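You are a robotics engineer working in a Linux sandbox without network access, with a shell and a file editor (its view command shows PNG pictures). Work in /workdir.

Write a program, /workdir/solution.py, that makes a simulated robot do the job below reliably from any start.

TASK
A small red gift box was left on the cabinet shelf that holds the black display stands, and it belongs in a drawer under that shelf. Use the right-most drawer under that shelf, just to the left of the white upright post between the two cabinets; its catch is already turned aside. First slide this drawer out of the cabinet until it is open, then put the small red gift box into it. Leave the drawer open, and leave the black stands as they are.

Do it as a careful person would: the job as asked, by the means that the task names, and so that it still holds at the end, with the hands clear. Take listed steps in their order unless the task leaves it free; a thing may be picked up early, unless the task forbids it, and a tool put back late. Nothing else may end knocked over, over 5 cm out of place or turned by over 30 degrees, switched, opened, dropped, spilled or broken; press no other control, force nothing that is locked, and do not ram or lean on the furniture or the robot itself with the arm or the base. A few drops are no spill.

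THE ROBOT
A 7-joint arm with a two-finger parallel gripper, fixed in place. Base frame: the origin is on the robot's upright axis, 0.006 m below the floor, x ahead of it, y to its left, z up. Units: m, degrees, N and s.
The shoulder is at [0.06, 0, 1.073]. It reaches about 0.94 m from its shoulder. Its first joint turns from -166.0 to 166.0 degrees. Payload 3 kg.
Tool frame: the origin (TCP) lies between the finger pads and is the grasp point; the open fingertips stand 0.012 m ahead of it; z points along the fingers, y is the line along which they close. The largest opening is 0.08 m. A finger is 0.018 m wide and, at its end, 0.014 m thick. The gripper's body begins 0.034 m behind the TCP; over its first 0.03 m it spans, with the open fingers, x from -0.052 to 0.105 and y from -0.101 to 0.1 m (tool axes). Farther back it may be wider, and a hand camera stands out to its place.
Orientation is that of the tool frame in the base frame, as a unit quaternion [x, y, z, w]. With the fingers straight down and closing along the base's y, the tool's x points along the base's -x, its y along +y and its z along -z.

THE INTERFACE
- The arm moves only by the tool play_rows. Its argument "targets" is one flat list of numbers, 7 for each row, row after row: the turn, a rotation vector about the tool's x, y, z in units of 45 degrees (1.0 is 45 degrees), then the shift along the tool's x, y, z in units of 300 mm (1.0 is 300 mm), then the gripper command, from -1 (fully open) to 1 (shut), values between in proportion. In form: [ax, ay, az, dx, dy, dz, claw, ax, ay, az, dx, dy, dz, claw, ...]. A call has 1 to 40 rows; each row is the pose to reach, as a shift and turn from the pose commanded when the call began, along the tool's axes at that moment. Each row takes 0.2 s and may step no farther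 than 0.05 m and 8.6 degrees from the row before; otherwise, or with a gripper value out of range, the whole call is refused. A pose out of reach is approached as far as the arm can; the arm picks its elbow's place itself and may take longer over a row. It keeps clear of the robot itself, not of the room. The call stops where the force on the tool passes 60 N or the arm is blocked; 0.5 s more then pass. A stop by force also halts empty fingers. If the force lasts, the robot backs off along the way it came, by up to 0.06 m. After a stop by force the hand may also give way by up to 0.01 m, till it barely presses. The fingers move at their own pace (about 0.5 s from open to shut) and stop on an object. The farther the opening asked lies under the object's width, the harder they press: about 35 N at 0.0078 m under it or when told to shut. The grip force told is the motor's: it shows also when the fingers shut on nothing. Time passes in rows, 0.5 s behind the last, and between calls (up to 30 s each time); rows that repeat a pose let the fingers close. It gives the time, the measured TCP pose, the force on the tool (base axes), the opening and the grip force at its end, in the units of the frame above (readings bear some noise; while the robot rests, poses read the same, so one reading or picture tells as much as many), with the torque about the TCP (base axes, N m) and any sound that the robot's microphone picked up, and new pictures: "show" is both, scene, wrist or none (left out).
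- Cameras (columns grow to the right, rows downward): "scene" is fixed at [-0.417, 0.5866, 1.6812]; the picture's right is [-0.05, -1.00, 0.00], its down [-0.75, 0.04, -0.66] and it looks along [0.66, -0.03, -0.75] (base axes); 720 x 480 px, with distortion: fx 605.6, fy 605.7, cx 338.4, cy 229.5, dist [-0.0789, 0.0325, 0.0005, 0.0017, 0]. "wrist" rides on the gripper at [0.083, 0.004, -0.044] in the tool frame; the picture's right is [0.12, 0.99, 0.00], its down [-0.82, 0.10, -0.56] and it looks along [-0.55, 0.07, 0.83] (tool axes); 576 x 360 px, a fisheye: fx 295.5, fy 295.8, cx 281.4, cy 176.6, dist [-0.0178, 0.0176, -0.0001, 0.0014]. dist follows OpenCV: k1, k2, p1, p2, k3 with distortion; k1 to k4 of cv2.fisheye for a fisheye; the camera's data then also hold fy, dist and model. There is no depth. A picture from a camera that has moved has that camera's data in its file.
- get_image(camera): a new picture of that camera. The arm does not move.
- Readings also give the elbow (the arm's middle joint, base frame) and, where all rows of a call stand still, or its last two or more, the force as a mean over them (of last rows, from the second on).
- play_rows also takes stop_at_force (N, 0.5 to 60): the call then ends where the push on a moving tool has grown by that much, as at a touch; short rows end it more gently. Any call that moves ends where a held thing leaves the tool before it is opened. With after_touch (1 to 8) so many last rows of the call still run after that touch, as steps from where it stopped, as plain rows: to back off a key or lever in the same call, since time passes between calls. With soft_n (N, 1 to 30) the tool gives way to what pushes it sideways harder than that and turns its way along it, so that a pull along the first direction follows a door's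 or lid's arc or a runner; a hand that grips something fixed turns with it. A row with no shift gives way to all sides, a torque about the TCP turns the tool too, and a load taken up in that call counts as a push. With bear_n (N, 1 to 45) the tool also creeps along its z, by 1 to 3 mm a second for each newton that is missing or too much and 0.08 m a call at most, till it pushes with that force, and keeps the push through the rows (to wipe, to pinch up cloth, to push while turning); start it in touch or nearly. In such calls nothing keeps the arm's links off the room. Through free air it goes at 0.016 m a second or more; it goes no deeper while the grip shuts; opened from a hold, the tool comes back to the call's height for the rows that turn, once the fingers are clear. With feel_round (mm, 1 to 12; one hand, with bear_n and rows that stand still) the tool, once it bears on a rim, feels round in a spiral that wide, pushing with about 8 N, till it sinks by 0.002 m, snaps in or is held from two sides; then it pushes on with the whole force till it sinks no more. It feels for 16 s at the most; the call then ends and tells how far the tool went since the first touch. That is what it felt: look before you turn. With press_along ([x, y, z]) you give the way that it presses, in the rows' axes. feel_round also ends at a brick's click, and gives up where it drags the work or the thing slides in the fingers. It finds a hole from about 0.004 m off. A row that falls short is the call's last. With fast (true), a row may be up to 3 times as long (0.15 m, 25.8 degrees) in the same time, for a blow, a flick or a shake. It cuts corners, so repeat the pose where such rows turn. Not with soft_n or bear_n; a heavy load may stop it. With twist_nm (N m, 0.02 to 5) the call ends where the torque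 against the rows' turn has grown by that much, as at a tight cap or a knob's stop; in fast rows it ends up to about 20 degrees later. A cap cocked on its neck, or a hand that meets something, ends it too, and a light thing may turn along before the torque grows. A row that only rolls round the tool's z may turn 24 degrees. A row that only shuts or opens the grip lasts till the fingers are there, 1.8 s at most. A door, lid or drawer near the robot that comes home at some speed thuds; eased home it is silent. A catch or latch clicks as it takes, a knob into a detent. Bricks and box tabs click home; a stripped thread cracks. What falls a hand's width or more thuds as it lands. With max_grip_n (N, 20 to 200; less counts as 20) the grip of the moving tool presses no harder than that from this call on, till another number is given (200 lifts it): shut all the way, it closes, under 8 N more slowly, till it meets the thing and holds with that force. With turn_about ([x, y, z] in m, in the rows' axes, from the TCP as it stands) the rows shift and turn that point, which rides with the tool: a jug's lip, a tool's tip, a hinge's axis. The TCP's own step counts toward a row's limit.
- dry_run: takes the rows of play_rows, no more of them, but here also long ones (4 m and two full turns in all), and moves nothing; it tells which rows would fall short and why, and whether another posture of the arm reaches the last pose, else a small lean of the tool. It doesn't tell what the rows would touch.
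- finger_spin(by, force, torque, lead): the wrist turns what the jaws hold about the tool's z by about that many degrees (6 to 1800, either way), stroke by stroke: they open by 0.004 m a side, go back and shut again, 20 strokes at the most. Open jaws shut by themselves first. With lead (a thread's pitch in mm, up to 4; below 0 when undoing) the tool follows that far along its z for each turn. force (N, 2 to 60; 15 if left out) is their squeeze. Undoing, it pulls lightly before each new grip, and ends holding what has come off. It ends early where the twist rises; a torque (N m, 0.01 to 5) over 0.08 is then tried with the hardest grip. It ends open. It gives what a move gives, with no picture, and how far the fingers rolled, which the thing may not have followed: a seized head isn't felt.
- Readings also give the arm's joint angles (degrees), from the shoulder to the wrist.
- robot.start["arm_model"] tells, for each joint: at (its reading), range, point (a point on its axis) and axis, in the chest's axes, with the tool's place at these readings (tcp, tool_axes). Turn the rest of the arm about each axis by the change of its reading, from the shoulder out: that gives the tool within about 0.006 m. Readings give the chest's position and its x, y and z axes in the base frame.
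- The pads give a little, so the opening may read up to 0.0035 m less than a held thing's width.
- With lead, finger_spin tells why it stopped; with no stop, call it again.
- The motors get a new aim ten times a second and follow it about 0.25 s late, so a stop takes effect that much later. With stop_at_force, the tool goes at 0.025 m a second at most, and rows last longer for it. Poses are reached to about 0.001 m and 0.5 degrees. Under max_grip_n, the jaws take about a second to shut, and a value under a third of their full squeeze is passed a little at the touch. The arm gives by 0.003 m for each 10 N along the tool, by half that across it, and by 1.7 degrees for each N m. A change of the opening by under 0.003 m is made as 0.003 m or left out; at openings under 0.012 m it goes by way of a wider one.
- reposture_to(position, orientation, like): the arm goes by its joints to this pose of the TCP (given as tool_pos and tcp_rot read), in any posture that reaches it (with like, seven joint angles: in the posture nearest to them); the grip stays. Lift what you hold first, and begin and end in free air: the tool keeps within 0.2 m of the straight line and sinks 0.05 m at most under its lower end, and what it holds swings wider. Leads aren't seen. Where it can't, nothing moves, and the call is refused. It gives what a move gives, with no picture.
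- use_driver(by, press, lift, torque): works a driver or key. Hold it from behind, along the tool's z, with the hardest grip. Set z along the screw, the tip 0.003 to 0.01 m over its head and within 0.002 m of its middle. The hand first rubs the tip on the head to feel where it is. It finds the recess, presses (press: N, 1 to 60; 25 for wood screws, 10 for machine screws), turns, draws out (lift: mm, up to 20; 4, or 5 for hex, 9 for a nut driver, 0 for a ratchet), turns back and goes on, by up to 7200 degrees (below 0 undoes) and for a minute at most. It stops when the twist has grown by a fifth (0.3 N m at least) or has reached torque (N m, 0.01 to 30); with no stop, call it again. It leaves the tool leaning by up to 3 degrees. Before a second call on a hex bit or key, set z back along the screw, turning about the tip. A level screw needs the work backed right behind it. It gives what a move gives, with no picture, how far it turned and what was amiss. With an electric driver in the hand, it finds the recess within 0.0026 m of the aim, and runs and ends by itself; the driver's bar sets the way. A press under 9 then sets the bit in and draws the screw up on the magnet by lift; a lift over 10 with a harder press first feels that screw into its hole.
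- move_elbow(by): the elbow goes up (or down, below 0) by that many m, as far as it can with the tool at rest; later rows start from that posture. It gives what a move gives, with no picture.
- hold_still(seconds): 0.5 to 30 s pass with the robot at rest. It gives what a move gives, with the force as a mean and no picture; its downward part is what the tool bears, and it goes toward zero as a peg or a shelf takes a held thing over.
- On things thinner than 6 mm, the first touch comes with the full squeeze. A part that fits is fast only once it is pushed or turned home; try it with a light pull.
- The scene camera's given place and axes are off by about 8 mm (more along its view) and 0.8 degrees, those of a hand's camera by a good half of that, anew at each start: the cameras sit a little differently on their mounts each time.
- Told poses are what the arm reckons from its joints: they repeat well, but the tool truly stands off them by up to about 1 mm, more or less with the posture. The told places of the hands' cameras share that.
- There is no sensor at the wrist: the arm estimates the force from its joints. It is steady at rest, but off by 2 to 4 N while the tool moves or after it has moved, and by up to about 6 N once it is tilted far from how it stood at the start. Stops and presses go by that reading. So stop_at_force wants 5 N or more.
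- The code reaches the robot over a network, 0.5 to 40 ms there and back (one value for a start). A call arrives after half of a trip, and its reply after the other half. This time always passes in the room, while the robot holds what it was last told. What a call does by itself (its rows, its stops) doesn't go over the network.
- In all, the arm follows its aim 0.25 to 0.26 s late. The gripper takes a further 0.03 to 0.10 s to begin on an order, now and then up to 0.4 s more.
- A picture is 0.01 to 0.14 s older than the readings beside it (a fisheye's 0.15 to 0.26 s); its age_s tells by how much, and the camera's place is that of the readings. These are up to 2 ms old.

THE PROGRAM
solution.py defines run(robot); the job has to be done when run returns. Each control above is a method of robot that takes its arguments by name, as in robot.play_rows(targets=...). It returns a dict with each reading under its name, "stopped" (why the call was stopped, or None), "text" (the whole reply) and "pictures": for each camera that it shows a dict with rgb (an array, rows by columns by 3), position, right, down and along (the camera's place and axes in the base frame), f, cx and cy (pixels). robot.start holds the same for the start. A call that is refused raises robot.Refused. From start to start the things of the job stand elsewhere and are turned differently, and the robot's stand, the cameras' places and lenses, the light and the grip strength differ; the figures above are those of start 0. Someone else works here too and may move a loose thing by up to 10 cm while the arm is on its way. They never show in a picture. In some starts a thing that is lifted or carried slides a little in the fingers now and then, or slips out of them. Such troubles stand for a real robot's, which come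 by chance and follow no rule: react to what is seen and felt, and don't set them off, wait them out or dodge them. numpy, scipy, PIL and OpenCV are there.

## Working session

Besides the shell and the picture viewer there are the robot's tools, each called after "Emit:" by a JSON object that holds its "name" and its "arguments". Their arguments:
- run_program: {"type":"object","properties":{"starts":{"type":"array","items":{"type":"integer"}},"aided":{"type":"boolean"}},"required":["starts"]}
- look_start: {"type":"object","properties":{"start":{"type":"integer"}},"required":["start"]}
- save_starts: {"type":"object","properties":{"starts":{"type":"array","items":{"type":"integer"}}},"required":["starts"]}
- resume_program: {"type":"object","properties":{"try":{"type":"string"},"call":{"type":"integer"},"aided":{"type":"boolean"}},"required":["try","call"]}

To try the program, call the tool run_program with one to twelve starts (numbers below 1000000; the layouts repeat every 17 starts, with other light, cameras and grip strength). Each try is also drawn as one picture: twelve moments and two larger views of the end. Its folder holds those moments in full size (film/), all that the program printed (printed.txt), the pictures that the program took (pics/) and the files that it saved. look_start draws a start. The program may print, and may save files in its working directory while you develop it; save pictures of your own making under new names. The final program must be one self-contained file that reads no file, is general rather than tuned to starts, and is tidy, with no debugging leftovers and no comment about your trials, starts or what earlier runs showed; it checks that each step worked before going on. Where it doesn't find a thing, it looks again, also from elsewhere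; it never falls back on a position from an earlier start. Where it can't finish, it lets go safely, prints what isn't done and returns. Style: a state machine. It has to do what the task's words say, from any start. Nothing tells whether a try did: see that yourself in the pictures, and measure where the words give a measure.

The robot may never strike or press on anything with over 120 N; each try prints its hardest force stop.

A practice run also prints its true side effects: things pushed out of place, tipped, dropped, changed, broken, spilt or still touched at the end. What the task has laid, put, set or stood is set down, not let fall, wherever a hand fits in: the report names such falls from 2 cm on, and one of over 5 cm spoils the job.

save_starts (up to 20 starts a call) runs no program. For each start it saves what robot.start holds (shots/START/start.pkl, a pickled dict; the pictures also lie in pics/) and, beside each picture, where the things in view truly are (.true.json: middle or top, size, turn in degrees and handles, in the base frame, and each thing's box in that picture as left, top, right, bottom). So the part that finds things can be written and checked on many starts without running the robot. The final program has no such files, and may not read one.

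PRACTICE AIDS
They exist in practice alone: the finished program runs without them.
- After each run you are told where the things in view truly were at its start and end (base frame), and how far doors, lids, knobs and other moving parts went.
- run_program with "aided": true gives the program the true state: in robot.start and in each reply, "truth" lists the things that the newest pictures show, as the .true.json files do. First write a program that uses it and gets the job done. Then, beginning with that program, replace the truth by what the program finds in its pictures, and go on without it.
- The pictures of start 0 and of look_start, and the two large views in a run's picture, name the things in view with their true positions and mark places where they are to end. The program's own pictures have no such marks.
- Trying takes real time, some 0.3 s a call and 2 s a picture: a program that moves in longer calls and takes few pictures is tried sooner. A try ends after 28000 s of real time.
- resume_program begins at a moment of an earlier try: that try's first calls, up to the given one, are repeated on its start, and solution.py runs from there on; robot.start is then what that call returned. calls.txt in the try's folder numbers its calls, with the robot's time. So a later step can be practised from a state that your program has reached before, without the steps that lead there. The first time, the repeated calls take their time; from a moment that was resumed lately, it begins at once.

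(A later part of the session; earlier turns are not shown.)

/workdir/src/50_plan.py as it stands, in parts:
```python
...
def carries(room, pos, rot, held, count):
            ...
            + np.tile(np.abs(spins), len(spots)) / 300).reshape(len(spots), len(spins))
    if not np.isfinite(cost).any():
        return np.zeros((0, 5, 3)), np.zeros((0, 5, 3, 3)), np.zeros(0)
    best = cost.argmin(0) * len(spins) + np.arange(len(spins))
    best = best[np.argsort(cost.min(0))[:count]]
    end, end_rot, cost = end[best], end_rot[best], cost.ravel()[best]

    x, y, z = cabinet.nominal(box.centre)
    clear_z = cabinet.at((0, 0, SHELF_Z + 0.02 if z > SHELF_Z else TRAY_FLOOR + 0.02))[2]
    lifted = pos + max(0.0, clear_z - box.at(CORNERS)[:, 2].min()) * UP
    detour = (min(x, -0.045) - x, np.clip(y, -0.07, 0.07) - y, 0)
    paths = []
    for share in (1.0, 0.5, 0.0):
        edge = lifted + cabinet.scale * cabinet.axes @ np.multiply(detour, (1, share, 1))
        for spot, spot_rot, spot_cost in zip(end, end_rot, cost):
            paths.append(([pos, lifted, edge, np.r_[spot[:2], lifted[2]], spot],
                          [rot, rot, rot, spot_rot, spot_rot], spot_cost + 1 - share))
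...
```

View /workdir/dev/w.png

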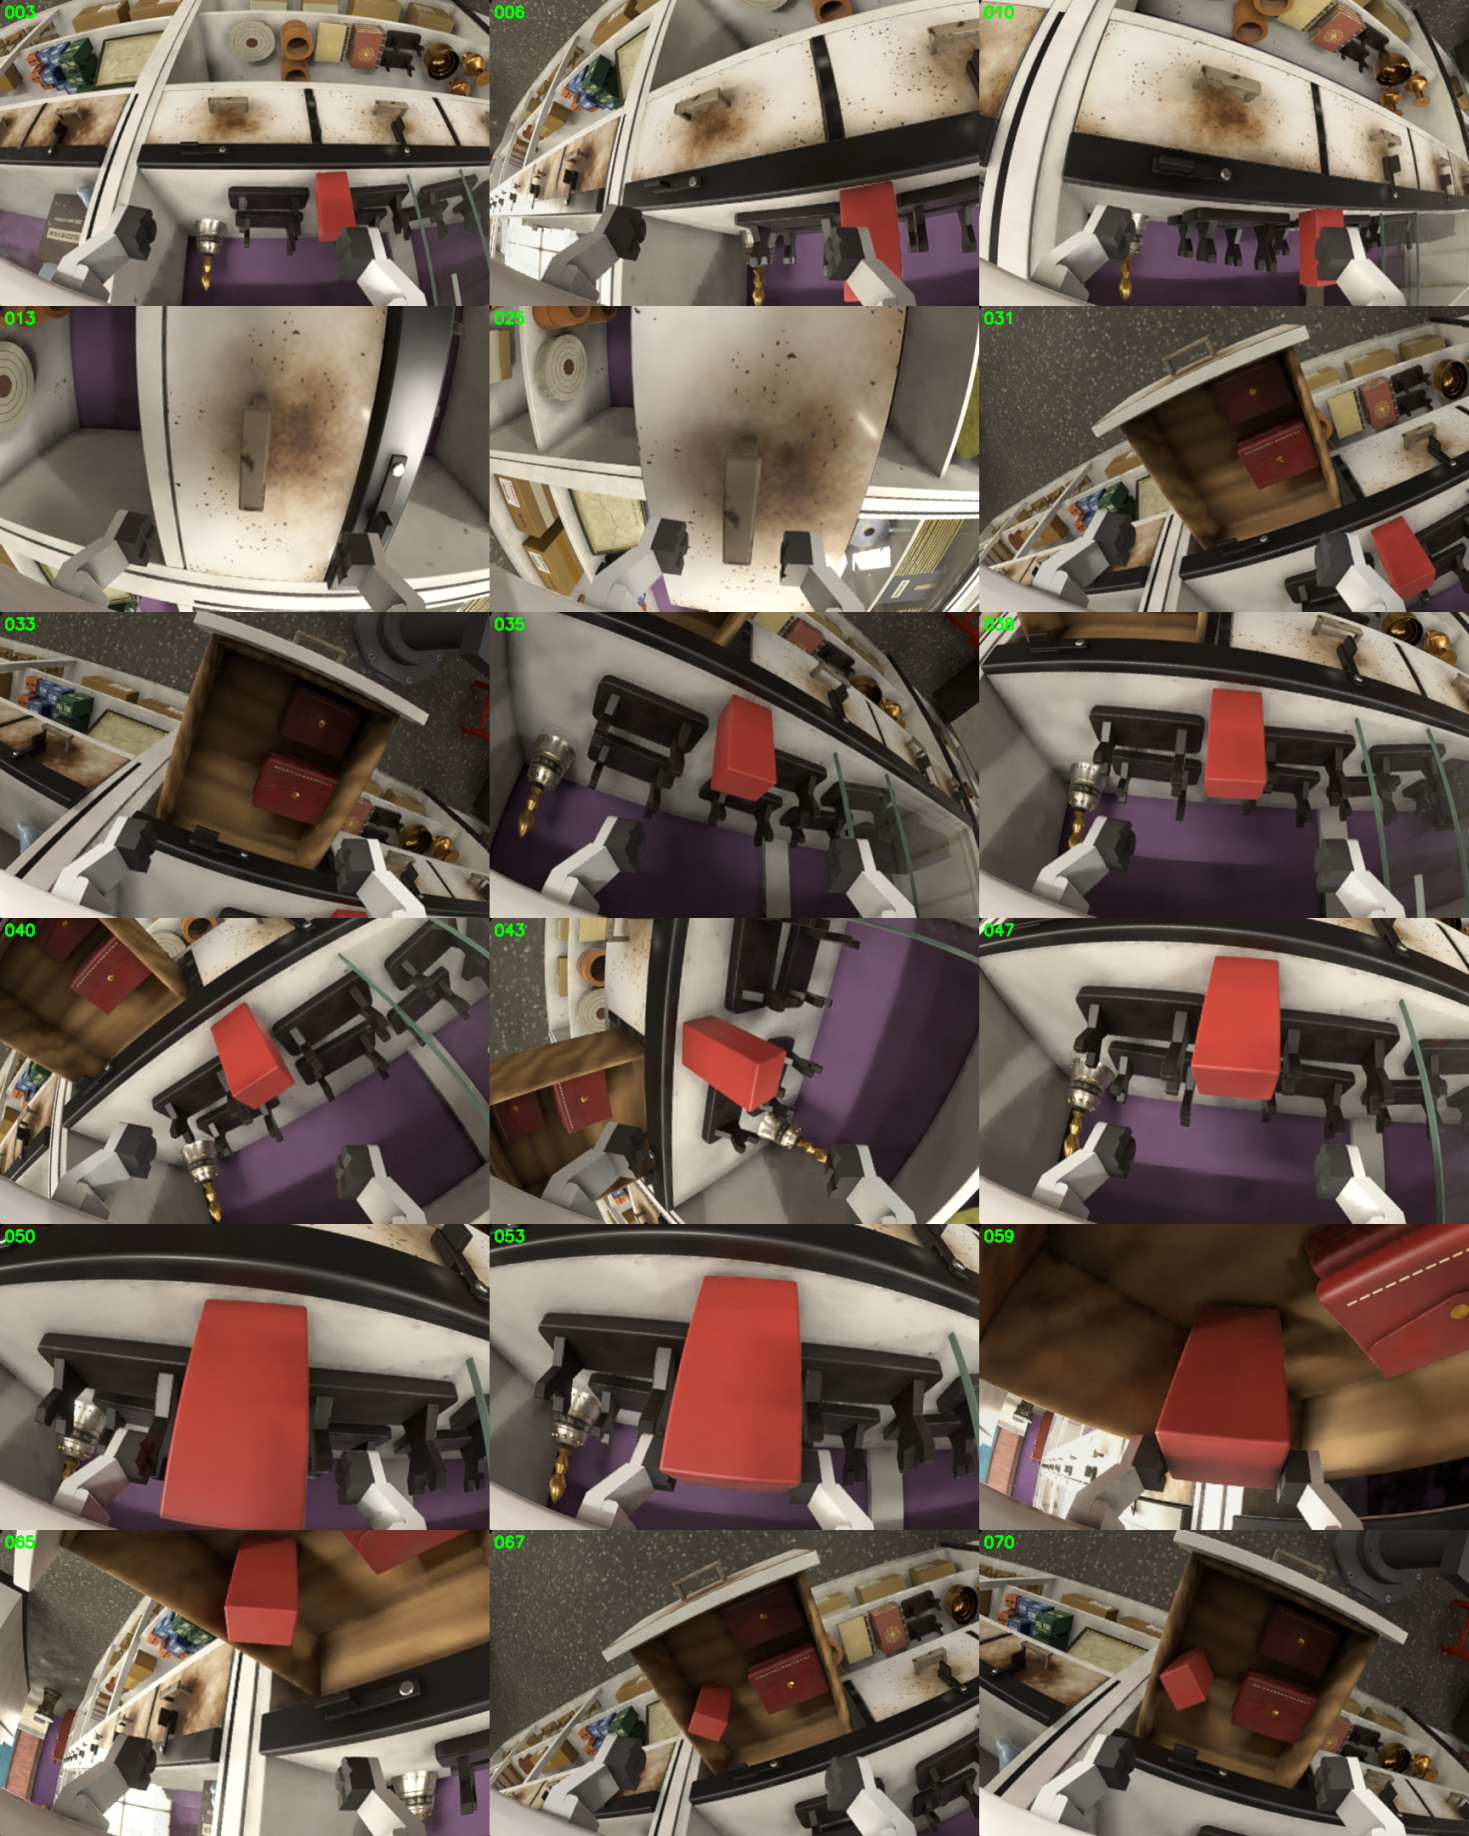

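```bash
cd /workdir; sed -i 's/SHELF_Z + 0.02 if z > SHELF_Z else TRAY_FLOOR + 0.02/SHELF_Z + 0.035 if z > SHELF_Z else TRAY_FLOOR + 0.02/' src/50_plan.py; cat src/[0-6]*.py dev/aided.py dev/logger.py > solution.py
```

```text
(no output)
```

Emit:
{"name": "run_program", "arguments": {"starts": [0,5,6,8,9,10,11,13,15,16], "aided": true}}

```text
start 0: the program ran to its end; ended at 100 s after 62 calls; force stops 0; side effects: none; picture: runs/009_start0/film.png
truly, at the start (base frame, m): short cabinet fourth drawer middle [0.244, 0.738, 0.826], slid to 0.0 (shut 0.0, open 0.232); gift box middle [0.115, 0.796, 0.995], turned 40.0 degrees; long cabinet first glass door middle [0.567, 0.255, 1.218], slid to -0.0 (shut 0.0, open 0.724); long cabinet second glass door middle [0.571, 0.232, 1.218], slid to 0.7334 (shut 0.0, open 0.733); bag of wadding middle [0.37, 0.533, 0.98]; long cabinet first drawer catch middle [0.367, 0.422, 0.892], turned to -0.0 degrees (shut 0.0, open 90.0); picture frame middle [0.511, 0.544, 1.232], turned -47.0 degrees; picture frame middle [0.511, 0.547, 1.243], turned -48.0 degrees; picture frame middle [0.51, 0.546, 1.263], turned -47.0 degrees; picture frame middle [0.513, 0.545, 1.253], turned -48.0 degrees; picture frame middle [0.514, 0.546, 1.273], turned -48.0 degrees; picture frame middle [0.512, 0.544, 1.283], turned -48.0 degrees; picture frame middle [0.513, 0.546, 1.293], turned -47.0 degrees; picture frame middle [0.514, 0.546, 1.304], turned -47.0 degrees; film roll middle [0.537, 0.57, 1.147], turned -50.0 degrees; roll cradle middle [0.54, 0.572, 1.025], turned -50.0 degrees
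truly, at the end (base frame, m): short cabinet fourth drawer middle [0.073, 0.584, 0.826], slid to 0.2303 (shut 0.0, open 0.232); gift box middle [0.137, 0.581, 0.84], turned 1.0 degrees; short cabinet fourth drawer top [0.09, 0.599, 0.794], turned -48.0 degrees; short cabinet fourth drawer catch middle [0.18, 0.628, 0.93], turned to 90.0 degrees (shut 0.0, open 90.0); leather purse middle [0.083, 0.66, 0.832], turned -46.0 degrees; bag of wadding middle [0.37, 0.533, 0.98]; leather purse middle [0.08, 0.659, 0.817], turned -46.0 degrees; display stand middle [0.259, 0.765, 0.991], turned -49.0 degrees; leather purse middle [0.011, 0.594, 0.801], turned -48.0 degrees; plate easel middle [0.254, 0.751, 1.292], turned -58.0 degrees; leather purse middle [0.082, 0.658, 0.801], turned -47.0 degrees; brass wall plate middle [0.25, 0.749, 1.337], turned -58.0 degrees; long cabinet first drawer catch middle [0.367, 0.422, 0.892], turned to -0.0 degrees (shut 0.0, open 90.0); polish bottle middle [0.018, 0.896, 1.0], turned -93.0 degrees; display stand middle [0.145, 0.895, 0.991], turned -49.0 degrees; display stand middle [0.323, 0.819, 0.991], turned -48.0 degrees
truly, parts that move: short cabinet fourth drawer slides from 0 (shut) to 232 (open) mm: 0 at the start, 0 to 232 on the way, 230.3 at the end; long cabinet first glass door slides from 0 (shut) to 724 (open) mm: -0 at the start, -0 to -0 on the way, -0 at the end; long cabinet second glass door slides from 0 (shut) to 733 (open) mm: 733.4 at the start, 733.4 to 733.4 on the way, 733.4 at the end; long cabinet first drawer catch turns from 0 (shut) to 90 (open) degrees: -0 at the start, -0 to -0 on the way, -0 at the end; short cabinet fourth drawer catch turns from 0 (shut) to 90 (open) degrees: 90 at the start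, 90 to 90 on the way, 90 at the end; short cabinet third drawer catch turns from 0 (shut) to 90 (open) degrees: -0 at the start, -0 to -0 on the way, -0 at the end; short cabinet third drawer slides from 0 (shut) to 232 (open) mm: 0 at the start, 0 to 0 on the way, 0 at the end; long cabinet first drawer slides from 0 (shut) to 232 (open) mm: 0 at the start, 0 to 0 on the way, 0 at the end

start 5: the program ran to its end; ended at 100 s after 64 calls; force stops 0; side effects: none; picture: runs/009_start5/film.png
truly, at the start (base frame, m): short cabinet fourth drawer middle [0.336, 0.699, 0.925], slid to 0.0 (shut 0.0, open 0.259); gift box middle [0.196, 0.676, 1.117], turned -83.0 degrees; long cabinet first glass door middle [0.765, 0.211, 1.364], slid to -0.0 (shut 0.0, open 0.809); bag of wadding middle [0.506, 0.49, 1.097]; long cabinet first drawer catch middle [0.519, 0.367, 0.999], turned to -0.0 degrees (shut 0.0, open 90.0); picture frame middle [0.661, 0.523, 1.379], turned -40.0 degrees; picture frame middle [0.661, 0.526, 1.391], turned -40.0 degrees; picture frame middle [0.66, 0.525, 1.413], turned -40.0 degrees; picture frame middle [0.663, 0.525, 1.402], turned -40.0 degrees; picture frame middle [0.664, 0.525, 1.425], turned -40.0 degrees; picture frame middle [0.663, 0.524, 1.436], turned -40.0 degrees; picture frame middle [0.663, 0.526, 1.447], turned -40.0 degrees; picture frame middle [0.664, 0.525, 1.459], turned -40.0 degrees; long cabinet second glass door middle [0.839, 0.131, 1.364], slid to 0.735 (shut 0.0, open 0.82); picture frame middle [0.664, 0.526, 1.47], turned -40.0 degrees; picture frame middle [0.662, 0.526, 1.482], turned -41.0 degrees
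truly, at the end (base frame, m): short cabinet fourth drawer middle [0.169, 0.501, 0.925], slid to 0.2594 (shut 0.0, open 0.259); gift box middle [0.218, 0.477, 0.941], turned -83.0 degrees; short cabinet fourth drawer top [0.185, 0.521, 0.889], turned -40.0 degrees; short cabinet fourth drawer catch middle [0.282, 0.568, 1.042], turned to 90.0 degrees (shut 0.0, open 90.0); hand bell middle [0.388, 0.636, 1.123], turned -173.0 degrees; leather purse middle [0.169, 0.587, 0.932], turned -38.0 degrees; display stand middle [0.262, 0.734, 1.106], turned -41.0 degrees; leather purse middle [0.165, 0.585, 0.915], turned -39.0 degrees; leather purse middle [0.098, 0.504, 0.898], turned -40.0 degrees; leather purse middle [0.168, 0.585, 0.898], turned -39.0 degrees; bag of wadding middle [0.506, 0.49, 1.097]; plate easel middle [0.346, 0.715, 1.446], turned -50.0 degrees; display stand middle [0.325, 0.804, 1.106], turned -40.0 degrees; brass wall plate middle [0.342, 0.712, 1.496], turned -50.0 degrees; long cabinet first drawer catch middle [0.519, 0.367, 0.999], turned to -0.0 degrees (shut 0.0, open 90.0); display stand middle [0.122, 0.856, 1.106], turned -38.0 degrees
truly, parts that move: short cabinet fourth drawer slides from 0 (shut) to 259 (open) mm: 0 at the start, 0 to 259.5 on the way, 259.4 at the end; long cabinet first glass door slides from 0 (shut) to 809 (open) mm: -0 at the start, -0 to -0 on the way, -0 at the end; long cabinet first drawer catch turns from 0 (shut) to 90 (open) degrees: -0 at the start, -0 to -0 on the way, -0 at the end; long cabinet second glass door slides from 0 (shut) to 820 (open) mm: 735 at the start, 735 to 735 on the way, 735 at the end; short cabinet fourth drawer catch turns from 0 (shut) to 90 (open) degrees: 90 at the start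, 90 to 90 on the way, 90 at the end; short cabinet third drawer catch turns from 0 (shut) to 90 (open) degrees: -0 at the start, -0 to -0 on the way, -0 at the end; short cabinet third drawer slides from 0 (shut) to 259 (open) mm: 0 at the start, 0 to 0 on the way, 0 at the end; long cabinet first drawer slides from 0 (shut) to 259 (open) mm: 0 at the start, 0 to 0 on the way, 0 at the end

start 6: the program ran to its end; ended at 88 s after 55 calls; force stops 0; side effects: none; picture: runs/009_start6/film.png
truly, at the start (base frame, m): short cabinet fourth drawer middle [0.531, -0.618, 0.917], slid to 0.0 (shut 0.0, open 0.261); gift box middle [0.522, -0.513, 1.107], turned 165.0 degrees
truly, at the end (base frame, m): short cabinet fourth drawer middle [0.33, -0.454, 0.917], slid to 0.259 (shut 0.0, open 0.261); gift box middle [0.306, -0.514, 0.933], turned 85.0 degrees; short cabinet fourth drawer top [0.35, -0.471, 0.881], turned -129.0 degrees; short cabinet fourth drawer catch middle [0.398, -0.565, 1.034], turned to 90.0 degrees (shut 0.0, open 90.0); leather purse middle [0.417, -0.453, 0.924], turned -127.0 degrees; paper tube middle [0.609, -0.391, 1.172], turned 27.0 degrees; display stand middle [0.553, -0.622, 1.098], turned -130.0 degrees; leather purse middle [0.415, -0.45, 0.907], turned -127.0 degrees; leather purse middle [0.332, -0.383, 0.89], turned -129.0 degrees; plate easel middle [0.547, -0.627, 1.441], turned -139.0 degrees; leather purse middle [0.415, -0.452, 0.89], turned -128.0 degrees; bag of wadding middle [0.325, -0.793, 1.09]; brass wall plate middle [0.544, -0.623, 1.491], turned -139.0 degrees; display stand middle [0.675, -0.477, 1.098], turned -130.0 degrees; long cabinet first drawer catch middle [0.201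, -0.808, 0.991], turned to -0.0 degrees (shut 0.0, open 90.0); display stand middle [0.635, -0.683, 1.098], turned -130.0 degrees
truly, parts that move: short cabinet fourth drawer slides from 0 (shut) to 261 (open) mm: 0 at the start, 0 to 260.6 on the way, 259 at the end; short cabinet fourth drawer catch turns from 0 (shut) to 90 (open) degrees: 90 at the start, 90 to 90 on the way, 90 at the end; short cabinet third drawer catch turns from 0 (shut) to 90 (open) degrees: -0 at the start, -0 to -0 on the way, -0 at the end; short cabinet third drawer slides from 0 (shut) to 261 (open) mm: 0 at the start, 0 to 0 on the way, 0 at the end; long cabinet first drawer catch turns from 0 (shut) to 90 (open) degrees: -0 at the start, -0 to -0 on the way, -0 at the end; long cabinet first drawer slides from 0 (shut) to 261 (open) mm: 0 at the start, 0 to 0 on the way, 0 at the end

start 8: the program ran to its end; ended at 101 s after 64 calls; force stops 0; side effects: none; picture: runs/009_start8/film.png
truly, at the start (base frame, m): short cabinet fourth drawer middle [0.478, 0.716, 0.827], slid to 0.0 (shut 0.0, open 0.236); gift box middle [0.295, 0.783, 1.001], turned -79.0 degrees; long cabinet first drawer catch middle [0.617, 0.399, 0.894], turned to -0.0 degrees (shut 0.0, open 90.0); bag of wadding middle [0.615, 0.513, 0.983]; short cabinet fourth drawer catch middle [0.418, 0.601, 0.933], turned to 90.0 degrees (shut 0.0, open 90.0)
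truly, at the end (base frame, m): short cabinet fourth drawer middle [0.311, 0.55, 0.827], slid to 0.2352 (shut 0.0, open 0.236); gift box middle [0.376, 0.552, 0.841], turned -178.0 degrees; short cabinet fourth drawer top [0.328, 0.567, 0.794], turned -45.0 degrees; short cabinet fourth drawer catch middle [0.418, 0.601, 0.933], turned to 90.0 degrees (shut 0.0, open 90.0); polish bottle middle [0.437, 0.666, 1.006], turned -97.0 degrees; leather purse middle [0.318, 0.628, 0.833], turned -43.0 degrees; leather purse middle [0.315, 0.627, 0.817], turned -44.0 degrees; display stand middle [0.492, 0.737, 0.988], turned -62.0 degrees; leather purse middle [0.247, 0.558, 0.802], turned -45.0 degrees; leather purse middle [0.317, 0.626, 0.802], turned -44.0 degrees; bag of wadding middle [0.615, 0.513, 0.983]; plate easel middle [0.488, 0.729, 1.301], turned -55.0 degrees; display stand middle [0.364, 0.866, 0.988], turned -69.0 degrees; brass wall plate middle [0.484, 0.727, 1.347], turned -55.0 degrees; long cabinet first drawer catch middle [0.617, 0.399, 0.894], turned to -0.0 degrees (shut 0.0, open 90.0); short cabinet third drawer catch middle [0.194, 0.827, 0.894], turned to -0.0 degrees (shut 0.0, open 90.0)
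truly, parts that move: short cabinet fourth drawer slides from 0 (shut) to 236 (open) mm: 0 at the start, 0 to 236.2 on the way, 235.2 at the end; long cabinet first drawer catch turns from 0 (shut) to 90 (open) degrees: -0 at the start, -0 to -0 on the way, -0 at the end; short cabinet fourth drawer catch turns from 0 (shut) to 90 (open) degrees: 90 at the start, 90 to 90 on the way, 90 at the end; short cabinet third drawer catch turns from 0 (shut) to 90 (open) degrees: -0 at the start, -0 to -0 on the way, -0 at the end; short cabinet third drawer slides from 0 (shut) to 236 (open) mm: 0 at the start, 0 to 0 on the way, 0 at the end; long cabinet first drawer slides from 0 (shut) to 236 (open) mm: 0 at the start, 0 to 0 on the way, 0 at the end; short cabinet second drawer catch turns from 0 (shut) to 90 (open) degrees: -0 at the start, -0 to -0 on the way, -0 at the end; short cabinet second drawer slides from 0 (shut) to 236 (open) mm: 0 at the start, 0 to 0 on the way, 0 at the end

start 9: the program ran to its end; ended at 88 s after 55 calls; force stops 0; side effects: none; picture: runs/009_start9/film.png
truly, at the start (base frame, m): short cabinet fourth drawer middle [0.245, 0.716, 0.839], slid to 0.0 (shut 0.0, open 0.24); gift box middle [0.1, 0.611, 1.016], turned 150.0 degrees; short cabinet second glass door middle [-0.347, 0.589, 1.245], slid to 0.4503 (shut 0.0, open 0.481); display stand middle [-0.149, 0.672, 1.009], turned 3.0 degrees; short cabinet first glass door middle [-0.445, 0.57, 1.245], slid to 0.0006 (shut 0.0, open 0.529); display stand middle [-0.324, 0.659, 1.009], turned 6.0 degrees; short cabinet third drawer catch middle [-0.03, 0.572, 0.907], turned to -0.0 degrees (shut 0.0, open 90.0); print box middle [-0.21, 0.776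, 1.37], turned 4.0 degrees; short cabinet second drawer catch middle [-0.313, 0.553, 0.907], turned to -0.0 degrees (shut 0.0, open 90.0); display stand middle [0.019, 0.685, 1.009], turned 3.0 degrees; display stand middle [-0.158, 0.755, 1.009], turned 5.0 degrees; display stand middle [-0.333, 0.746, 1.009], turned 1.0 degrees; display stand middle [0.016, 0.771, 1.009], turned 4.0 degrees
truly, at the end (base frame, m): short cabinet fourth drawer middle [0.261, 0.478, 0.839], slid to 0.2393 (shut 0.0, open 0.24); gift box middle [0.316, 0.498, 0.854], turned 130.0 degrees; short cabinet fourth drawer top [0.259, 0.501, 0.806], turned 4.0 degrees; short cabinet fourth drawer catch middle [0.293, 0.594, 0.947], turned to 90.0 degrees (shut 0.0, open 90.0); display stand middle [0.197, 0.694, 1.009], turned 3.0 degrees; leather purse middle [0.205, 0.535, 0.845], turned 6.0 degrees; leather purse middle [0.204, 0.532, 0.829], turned 5.0 degrees; bag of wadding middle [0.492, 0.687, 0.998]; leather purse middle [0.212, 0.434, 0.814], turned 4.0 degrees; leather purse middle [0.206, 0.533, 0.814], turned 5.0 degrees; plate easel middle [0.241, 0.733, 1.322], turned -6.0 degrees; display stand middle [0.194, 0.78, 1.009], turned 4.0 degrees; display stand middle [0.019, 0.685, 1.009], turned 3.0 degrees; long cabinet first drawer catch middle [0.581, 0.613, 0.907], turned to -0.0 degrees (shut 0.0, open 90.0); brass wall plate middle [0.24, 0.728, 1.368], turned -6.0 degrees; short cabinet third drawer catch middle [-0.03, 0.572, 0.907], turned to -0.0 degrees (shut 0.0, open 90.0)
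truly, parts that move: short cabinet fourth drawer slides from 0 (shut) to 240 (open) mm: 0 at the start, 0 to 240.4 on the way, 239.3 at the end; short cabinet second glass door slides from 0 (shut) to 481 (open) mm: 450.3 at the start, 450.3 to 450.3 on the way, 450.3 at the end; short cabinet first glass door slides from 0 (shut) to 529 (open) mm: 0.6 at the start, 0.6 to 0.6 on the way, 0.6 at the end; short cabinet third drawer catch turns from 0 (shut) to 90 (open) degrees: -0 at the start, -0 to -0 on the way, -0 at the end; short cabinet second drawer catch turns from 0 (shut) to 90 (open) degrees: -0 at the start, -0 to -0 on the way, -0 at the end; short cabinet fourth drawer catch turns from 0 (shut) to 90 (open) degrees: 90 at the start, 90 to 90 on the way, 90 at the end; short cabinet third drawer slides from 0 (shut) to 240 (open) mm: 0 at the start, 0 to 0 on the way, 0 at the end; long cabinet first drawer catch turns from 0 (shut) to 90 (open) degrees: -0 at the start, -0 to -0 on the way, -0 at the end

start 10: the program ran to its end; ended at 95 s after 60 calls; force stops 0; side effects: none; picture: runs/009_start10/film.png
truly, at the start (base frame, m): short cabinet fourth drawer middle [0.418, 0.783, 0.846], slid to 0.0 (shut 0.0, open 0.237); gift box middle [0.303, 0.769, 1.02], turned 171.0 degrees; plate easel middle [0.427, 0.797, 1.322], turned -54.0 degrees; short cabinet fourth drawer catch middle [0.361, 0.666, 0.952], turned to 90.0 degrees (shut 0.0, open 90.0); brass wall plate middle [0.423, 0.794, 1.367], turned -54.0 degrees
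truly, at the end (base frame, m): short cabinet fourth drawer middle [0.256, 0.614, 0.846], slid to 0.2341 (shut 0.0, open 0.237); gift box middle [0.311, 0.608, 0.86], turned 101.0 degrees; short cabinet fourth drawer top [0.272, 0.631, 0.813], turned -44.0 degrees; short cabinet fourth drawer catch middle [0.361, 0.666, 0.952], turned to 90.0 degrees (shut 0.0, open 90.0); display stand middle [0.42, 0.75, 1.008], turned -40.0 degrees; leather purse middle [0.261, 0.692, 0.852], turned -42.0 degrees; leather purse middle [0.258, 0.691, 0.836], turned -42.0 degrees; plate easel middle [0.427, 0.797, 1.322], turned -54.0 degrees; display stand middle [0.297, 0.876, 1.008], turned -45.0 degrees; leather purse middle [0.192, 0.62, 0.821], turned -44.0 degrees; leather purse middle [0.26, 0.69, 0.821], turned -43.0 degrees; bag of wadding middle [0.561, 0.583, 1.003]; display stand middle [0.487, 0.814, 1.008], turned -45.0 degrees; brass wall plate middle [0.423, 0.794, 1.367], turned -54.0 degrees; display stand middle [0.356, 0.942, 1.008], turned -46.0 degrees; long cabinet first drawer catch middle [0.566, 0.47, 0.913], turned to -0.0 degrees (shut 0.0, open 90.0)
truly, parts that move: short cabinet fourth drawer slides from 0 (shut) to 237 (open) mm: 0 at the start, 0 to 236.8 on the way, 234.1 at the end; short cabinet fourth drawer catch turns from 0 (shut) to 90 (open) degrees: 90 at the start, 90 to 90 on the way, 90 at the end; short cabinet third drawer catch turns from 0 (shut) to 90 (open) degrees: -0 at the start, -0 to -0 on the way, -0 at the end; short cabinet third drawer slides from 0 (shut) to 237 (open) mm: 0 at the start, 0 to 0 on the way, 0 at the end; long cabinet first drawer catch turns from 0 (shut) to 90 (open) degrees: -0 at the start, -0 to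 -0 on the way, -0 at the end; long cabinet first drawer slides from 0 (shut) to 237 (open) mm: 0 at the start, 0 to 0 on the way, 0 at the end

start 11: the program ran to its end; ended at 84 s after 55 calls; force stops 0; side effects: none; picture: runs/009_start11/film.png
truly, at the start (base frame, m): short cabinet fourth drawer middle [0.34, 0.733, 0.923], slid to 0.0 (shut 0.0, open 0.261); gift box middle [0.239, 0.687, 1.115], turned -161.0 degrees; plate easel middle [0.349, 0.75, 1.448], turned -48.0 degrees; short cabinet fourth drawer catch middle [0.29, 0.599, 1.04], turned to 90.0 degrees (shut 0.0, open 90.0); brass wall plate middle [0.345, 0.746, 1.498], turned -48.0 degrees; bag of wadding middle [0.519, 0.53, 1.096]; display stand middle [0.342, 0.705, 1.106], turned -39.0 degrees
truly, at the end (base frame, m): short cabinet fourth drawer middle [0.18, 0.529, 0.923], slid to 0.2596 (shut 0.0, open 0.261); gift box middle [0.24, 0.502, 0.939], turned 177.0 degrees; short cabinet fourth drawer top [0.196, 0.549, 0.887], turned -38.0 degrees; short cabinet fourth drawer catch middle [0.29, 0.599, 1.04], turned to 90.0 degrees (shut 0.0, open 90.0); display stand middle [0.342, 0.705, 1.106], turned -39.0 degrees; leather purse middle [0.177, 0.616, 0.93], turned -36.0 degrees; leather purse middle [0.174, 0.614, 0.913], turned -36.0 degrees; leather purse middle [0.109, 0.529, 0.895], turned -38.0 degrees; leather purse middle [0.176, 0.613, 0.895], turned -37.0 degrees; display stand middle [0.191, 0.819, 1.106], turned -32.0 degrees; plate easel middle [0.349, 0.75, 1.448], turned -48.0 degrees; bag of wadding middle [0.519, 0.53, 1.096]; display stand middle [0.402, 0.777, 1.106], turned -38.0 degrees; brass wall plate middle [0.345, 0.746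, 1.498], turned -48.0 degrees; long cabinet first drawer catch middle [0.537, 0.406, 0.997], turned to -0.0 degrees (shut 0.0, open 90.0); short cabinet third drawer catch middle [0.014, 0.816, 0.997], turned to -0.0 degrees (shut 0.0, open 90.0)
truly, parts that move: short cabinet fourth drawer slides from 0 (shut) to 261 (open) mm: 0 at the start, 0 to 261.1 on the way, 259.6 at the end; short cabinet fourth drawer catch turns from 0 (shut) to 90 (open) degrees: 90 at the start, 90 to 90 on the way, 90 at the end; long cabinet first drawer catch turns from 0 (shut) to 90 (open) degrees: -0 at the start, -0 to -0 on the way, -0 at the end; short cabinet third drawer catch turns from 0 (shut) to 90 (open) degrees: -0 at the start, -0 to -0 on the way, -0 at the end; short cabinet third drawer slides from 0 (shut) to 261 (open) mm: 0 at the start, 0 to 0 on the way, 0 at the end; long cabinet first drawer slides from 0 (shut) to 261 (open) mm: 0 at the start, 0 to 0 on the way, 0 at the end

start 13: the program crashed; ended at 66 s after 42 calls; force stops 0; side effects: the hand isn't clear of red box; picture: runs/009_start13/film.png
truly, at the start (base frame, m): short cabinet fourth drawer middle [0.214, 0.832, 0.836], slid to 0.0 (shut 0.0, open 0.234); gift box middle [0.133, 0.798, 1.008], turned 103.0 degrees
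truly, at the end (base frame, m): short cabinet fourth drawer middle [0.064, 0.653, 0.836], slid to 0.2334 (shut 0.0, open 0.234); gift box middle [0.137, 0.798, 1.008], turned 106.0 degrees; short cabinet fourth drawer top [0.079, 0.671, 0.804], turned -40.0 degrees; display stand middle [0.205, 0.836, 0.999], turned -44.0 degrees; short cabinet fourth drawer catch middle [0.165, 0.713, 0.941], turned to 90.0 degrees (shut 0.0, open 90.0); display stand middle [0.074, 0.948, 0.999], turned -43.0 degrees; display stand middle [0.257, 0.906, 0.999], turned -39.0 degrees; display stand middle [0.137, 1.011, 0.999], turned -37.0 degrees; leather purse middle [0.064, 0.73, 0.842], turned -38.0 degrees; leather purse middle [0.061, 0.729, 0.827], turned -38.0 degrees; leather purse middle [0.063, 0.728, 0.811], turned -39.0 degrees; bag of wadding middle [0.369, 0.645, 0.991]; short cabinet third drawer catch middle [-0.077, 0.915, 0.902], turned to -0.0 degrees (shut 0.0, open 90.0); leather purse middle [0.0, 0.655, 0.811], turned -40.0 degrees; short cabinet third drawer middle [0.001, 1.009, 0.836], slid to 0.0 (shut 0.0, open 0.234); display stand middle [-0.003, 1.125, 0.999], turned -41.0 degrees
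truly, parts that move: short cabinet fourth drawer slides from 0 (shut) to 234 (open) mm: 0 at the start, 0 to 234.1 on the way, 233.4 at the end; short cabinet fourth drawer catch turns from 0 (shut) to 90 (open) degrees: 90 at the start, 90 to 90 on the way, 90 at the end; short cabinet third drawer catch turns from 0 (shut) to 90 (open) degrees: -0 at the start, -0 to -0 on the way, -0 at the end; short cabinet third drawer slides from 0 (shut) to 234 (open) mm: 0 at the start, 0 to 0 on the way, 0 at the end; long cabinet first drawer catch turns from 0 (shut) to 90 (open) degrees: -0 at the start, -0 to -0 on the way, -0 at the end; long cabinet first drawer slides from 0 (shut) to 234 (open) mm: 0 at the start, 0 to 0 on the way, 0 at the end
Traceback (most recent call last):
  File "solution.py", line 739, in run
    try: _run(LOG)
         ~~~~^^^^^
  File "solution.py", line 708, in run
    arm.free_line(pos[i,2],rot[i,2],0.04); arm.picture(); robot.note('held')
    ~~~~~~~~~~~~~^^^^^^^^^^^^^^^^^^^^^^^^
  File "solution.py", line 630, in free_line
    raise StepFailed(f"a move was stopped: {stopped}")
<run_path>.StepFailed: a move was stopped: stopped in row 4: the held thing left the tool; the commanded pose is now the measured one

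start 15: the program crashed; ended at 34 s after 21 calls; force stops 0; side effects: none; picture: runs/009_start15/film.png
truly, at the start (base frame, m): short cabinet fourth drawer middle [0.477, 0.641, 0.921], slid to 0.0 (shut 0.0, open 0.261); gift box middle [0.365, 0.642, 1.111], turned 26.0 degrees; plate easel middle [0.489, 0.655, 1.446], turned -59.0 degrees; brass wall plate middle [0.484, 0.652, 1.496], turned -59.0 degrees; short cabinet fourth drawer catch middle [0.403, 0.519, 1.038], turned to 90.0 degrees (shut 0.0, open 90.0); bag of wadding middle [0.614, 0.407, 1.094]; display stand middle [0.478, 0.608, 1.101], turned -50.0 degrees; picture frame middle [0.773, 0.416, 1.378], turned -48.0 degrees; picture frame middle [0.774, 0.419, 1.39], turned -49.0 degrees; picture frame middle [0.772, 0.417, 1.413], turned -48.0 degrees; picture frame middle [0.775, 0.416, 1.435], turned -49.0 degrees; picture frame middle [0.777, 0.417, 1.424], turned -49.0 degrees
truly, at the end (base frame, m): short cabinet fourth drawer middle [0.281, 0.47, 0.921], slid to 0.2597 (shut 0.0, open 0.261); gift box middle [0.365, 0.642, 1.111], turned 26.0 degrees; short cabinet fourth drawer top [0.301, 0.487, 0.885], turned -49.0 degrees; leather purse middle [0.291, 0.555, 0.911], turned -47.0 degrees; leather purse middle [0.294, 0.556, 0.928], turned -47.0 degrees; short cabinet fourth drawer catch middle [0.403, 0.519, 1.038], turned to 90.0 degrees (shut 0.0, open 90.0); short cabinet third drawer catch middle [0.172, 0.784, 0.995], turned to -0.0 degrees (shut 0.0, open 90.0); display stand middle [0.478, 0.608, 1.101], turned -50.0 degrees
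truly, parts that move: short cabinet fourth drawer slides from 0 (shut) to 261 (open) mm: 0 at the start, 0 to 261.1 on the way, 259.7 at the end; short cabinet fourth drawer catch turns from 0 (shut) to 90 (open) degrees: 90 at the start, 90 to 90 on the way, 90 at the end; short cabinet third drawer catch turns from 0 (shut) to 90 (open) degrees: -0 at the start, -0 to -0 on the way, -0 at the end; short cabinet third drawer slides from 0 (shut) to 261 (open) mm: 0 at the start, 0 to 0 on the way, 0 at the end; long cabinet first drawer catch turns from 0 (shut) to 90 (open) degrees: -0 at the start, -0 to -0 on the way, -0 at the end; long cabinet first drawer slides from 0 (shut) to 261 (open) mm: 0 at the start, 0 to 0 on the way, 0 at the end
Traceback (most recent call last):
  File "solution.py", line 739, in run
    try: _run(LOG)
         ~~~~^^^^^
  File "solution.py", line 683, in run
    look(c.in_drawer((0.0,0.07,0.34)),c.in_drawer((0.16,0.0,0.02)),'tray')
    ~~~~^^^^^^^^^^^^^^^^^^^^^^^^^^^^^^^^^^^^^^^^^^^^^^^^^^^^^^^^^^^^^^^^^^
  File "solution.py", line 669, in look
    arm.travel(q); arm.rest(show='both' if both else 'wrist'); robot.note(tag,cost[i]); upd()
    ~~~~~~~~~~^^^
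  File "solution.py", line 634, in travel
    for corner in self.planner.route(self.q, q_goal, hand_spheres(self.gap)):
                  ~~~~~~~~~~~~~~~~~~^^^^^^^^^^^^^^^^^^^^^^^^^^^^^^^^^^^^^^^^
  File "solution.py", line 469, in route
    raise StepFailed("no free route between two postures")
<run_path>.StepFailed: no free route between two postures

start 16: the program ran to its end; ended at 87 s after 56 calls; force stops 0; side effects: none; picture: runs/009_start16/film.png
truly, at the start (base frame, m): short cabinet fourth drawer middle [0.893, -0.373, 0.821], slid to 0.0 (shut 0.0, open 0.233); gift box middle [0.785, -0.213, 0.992], turned 19.0 degrees
truly, at the end (base frame, m): short cabinet fourth drawer middle [0.662, -0.398, 0.821], slid to 0.2321 (shut 0.0, open 0.233); gift box middle [0.702, -0.438, 0.835], turned -40.0 degrees; short cabinet fourth drawer top [0.685, -0.396, 0.789], turned -84.0 degrees; short cabinet fourth drawer catch middle [0.776, -0.425, 0.925], turned to 90.0 degrees (shut 0.0, open 90.0); display stand middle [0.888, -0.367, 0.982], turned -95.0 degrees; leather purse middle [0.715, -0.342, 0.827], turned -82.0 degrees; leather purse middle [0.712, -0.341, 0.812], turned -82.0 degrees; leather purse middle [0.618, -0.353, 0.796], turned -84.0 degrees; leather purse middle [0.713, -0.343, 0.796], turned -83.0 degrees; plate easel middle [0.908, -0.369, 1.288], turned -94.0 degrees; bag of wadding middle [0.874, -0.614, 0.975]; display stand middle [0.878, -0.189, 0.982], turned -79.0 degrees; display stand middle [0.985, -0.358, 0.982], turned -87.0 degrees; brass wall plate middle [0.904, -0.368, 1.333], turned -94.0 degrees; long cabinet first drawer catch middle [0.806, -0.702, 0.887], turned to -0.0 degrees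 (shut 0.0, open 90.0); display stand middle [0.968, -0.182, 0.982], turned -77.0 degrees
truly, parts that move: short cabinet fourth drawer slides from 0 (shut) to 233 (open) mm: 0 at the start, 0 to 232.7 on the way, 232.1 at the end; short cabinet fourth drawer catch turns from 0 (shut) to 90 (open) degrees: 90 at the start, 90 to 90 on the way, 90 at the end; short cabinet third drawer catch turns from 0 (shut) to 90 (open) degrees: -0 at the start, -0 to -0 on the way, -0 at the end; short cabinet third drawer slides from 0 (shut) to 233 (open) mm: 0 at the start, 0 to 0 on the way, 0 at the end; long cabinet first drawer catch turns from 0 (shut) to 90 (open) degrees: -0 at the start, -0 to -0 on the way, -0 at the end; long cabinet first drawer slides from 0 (shut) to 233 (open) mm: 0 at the start, 0 to 0 on the way, 0 at the end; short cabinet second glass door slides from 0 (shut) to 465 (open) mm: 428.3 at the start, 428.3 to 428.3 on the way, 428.3 at the end
```

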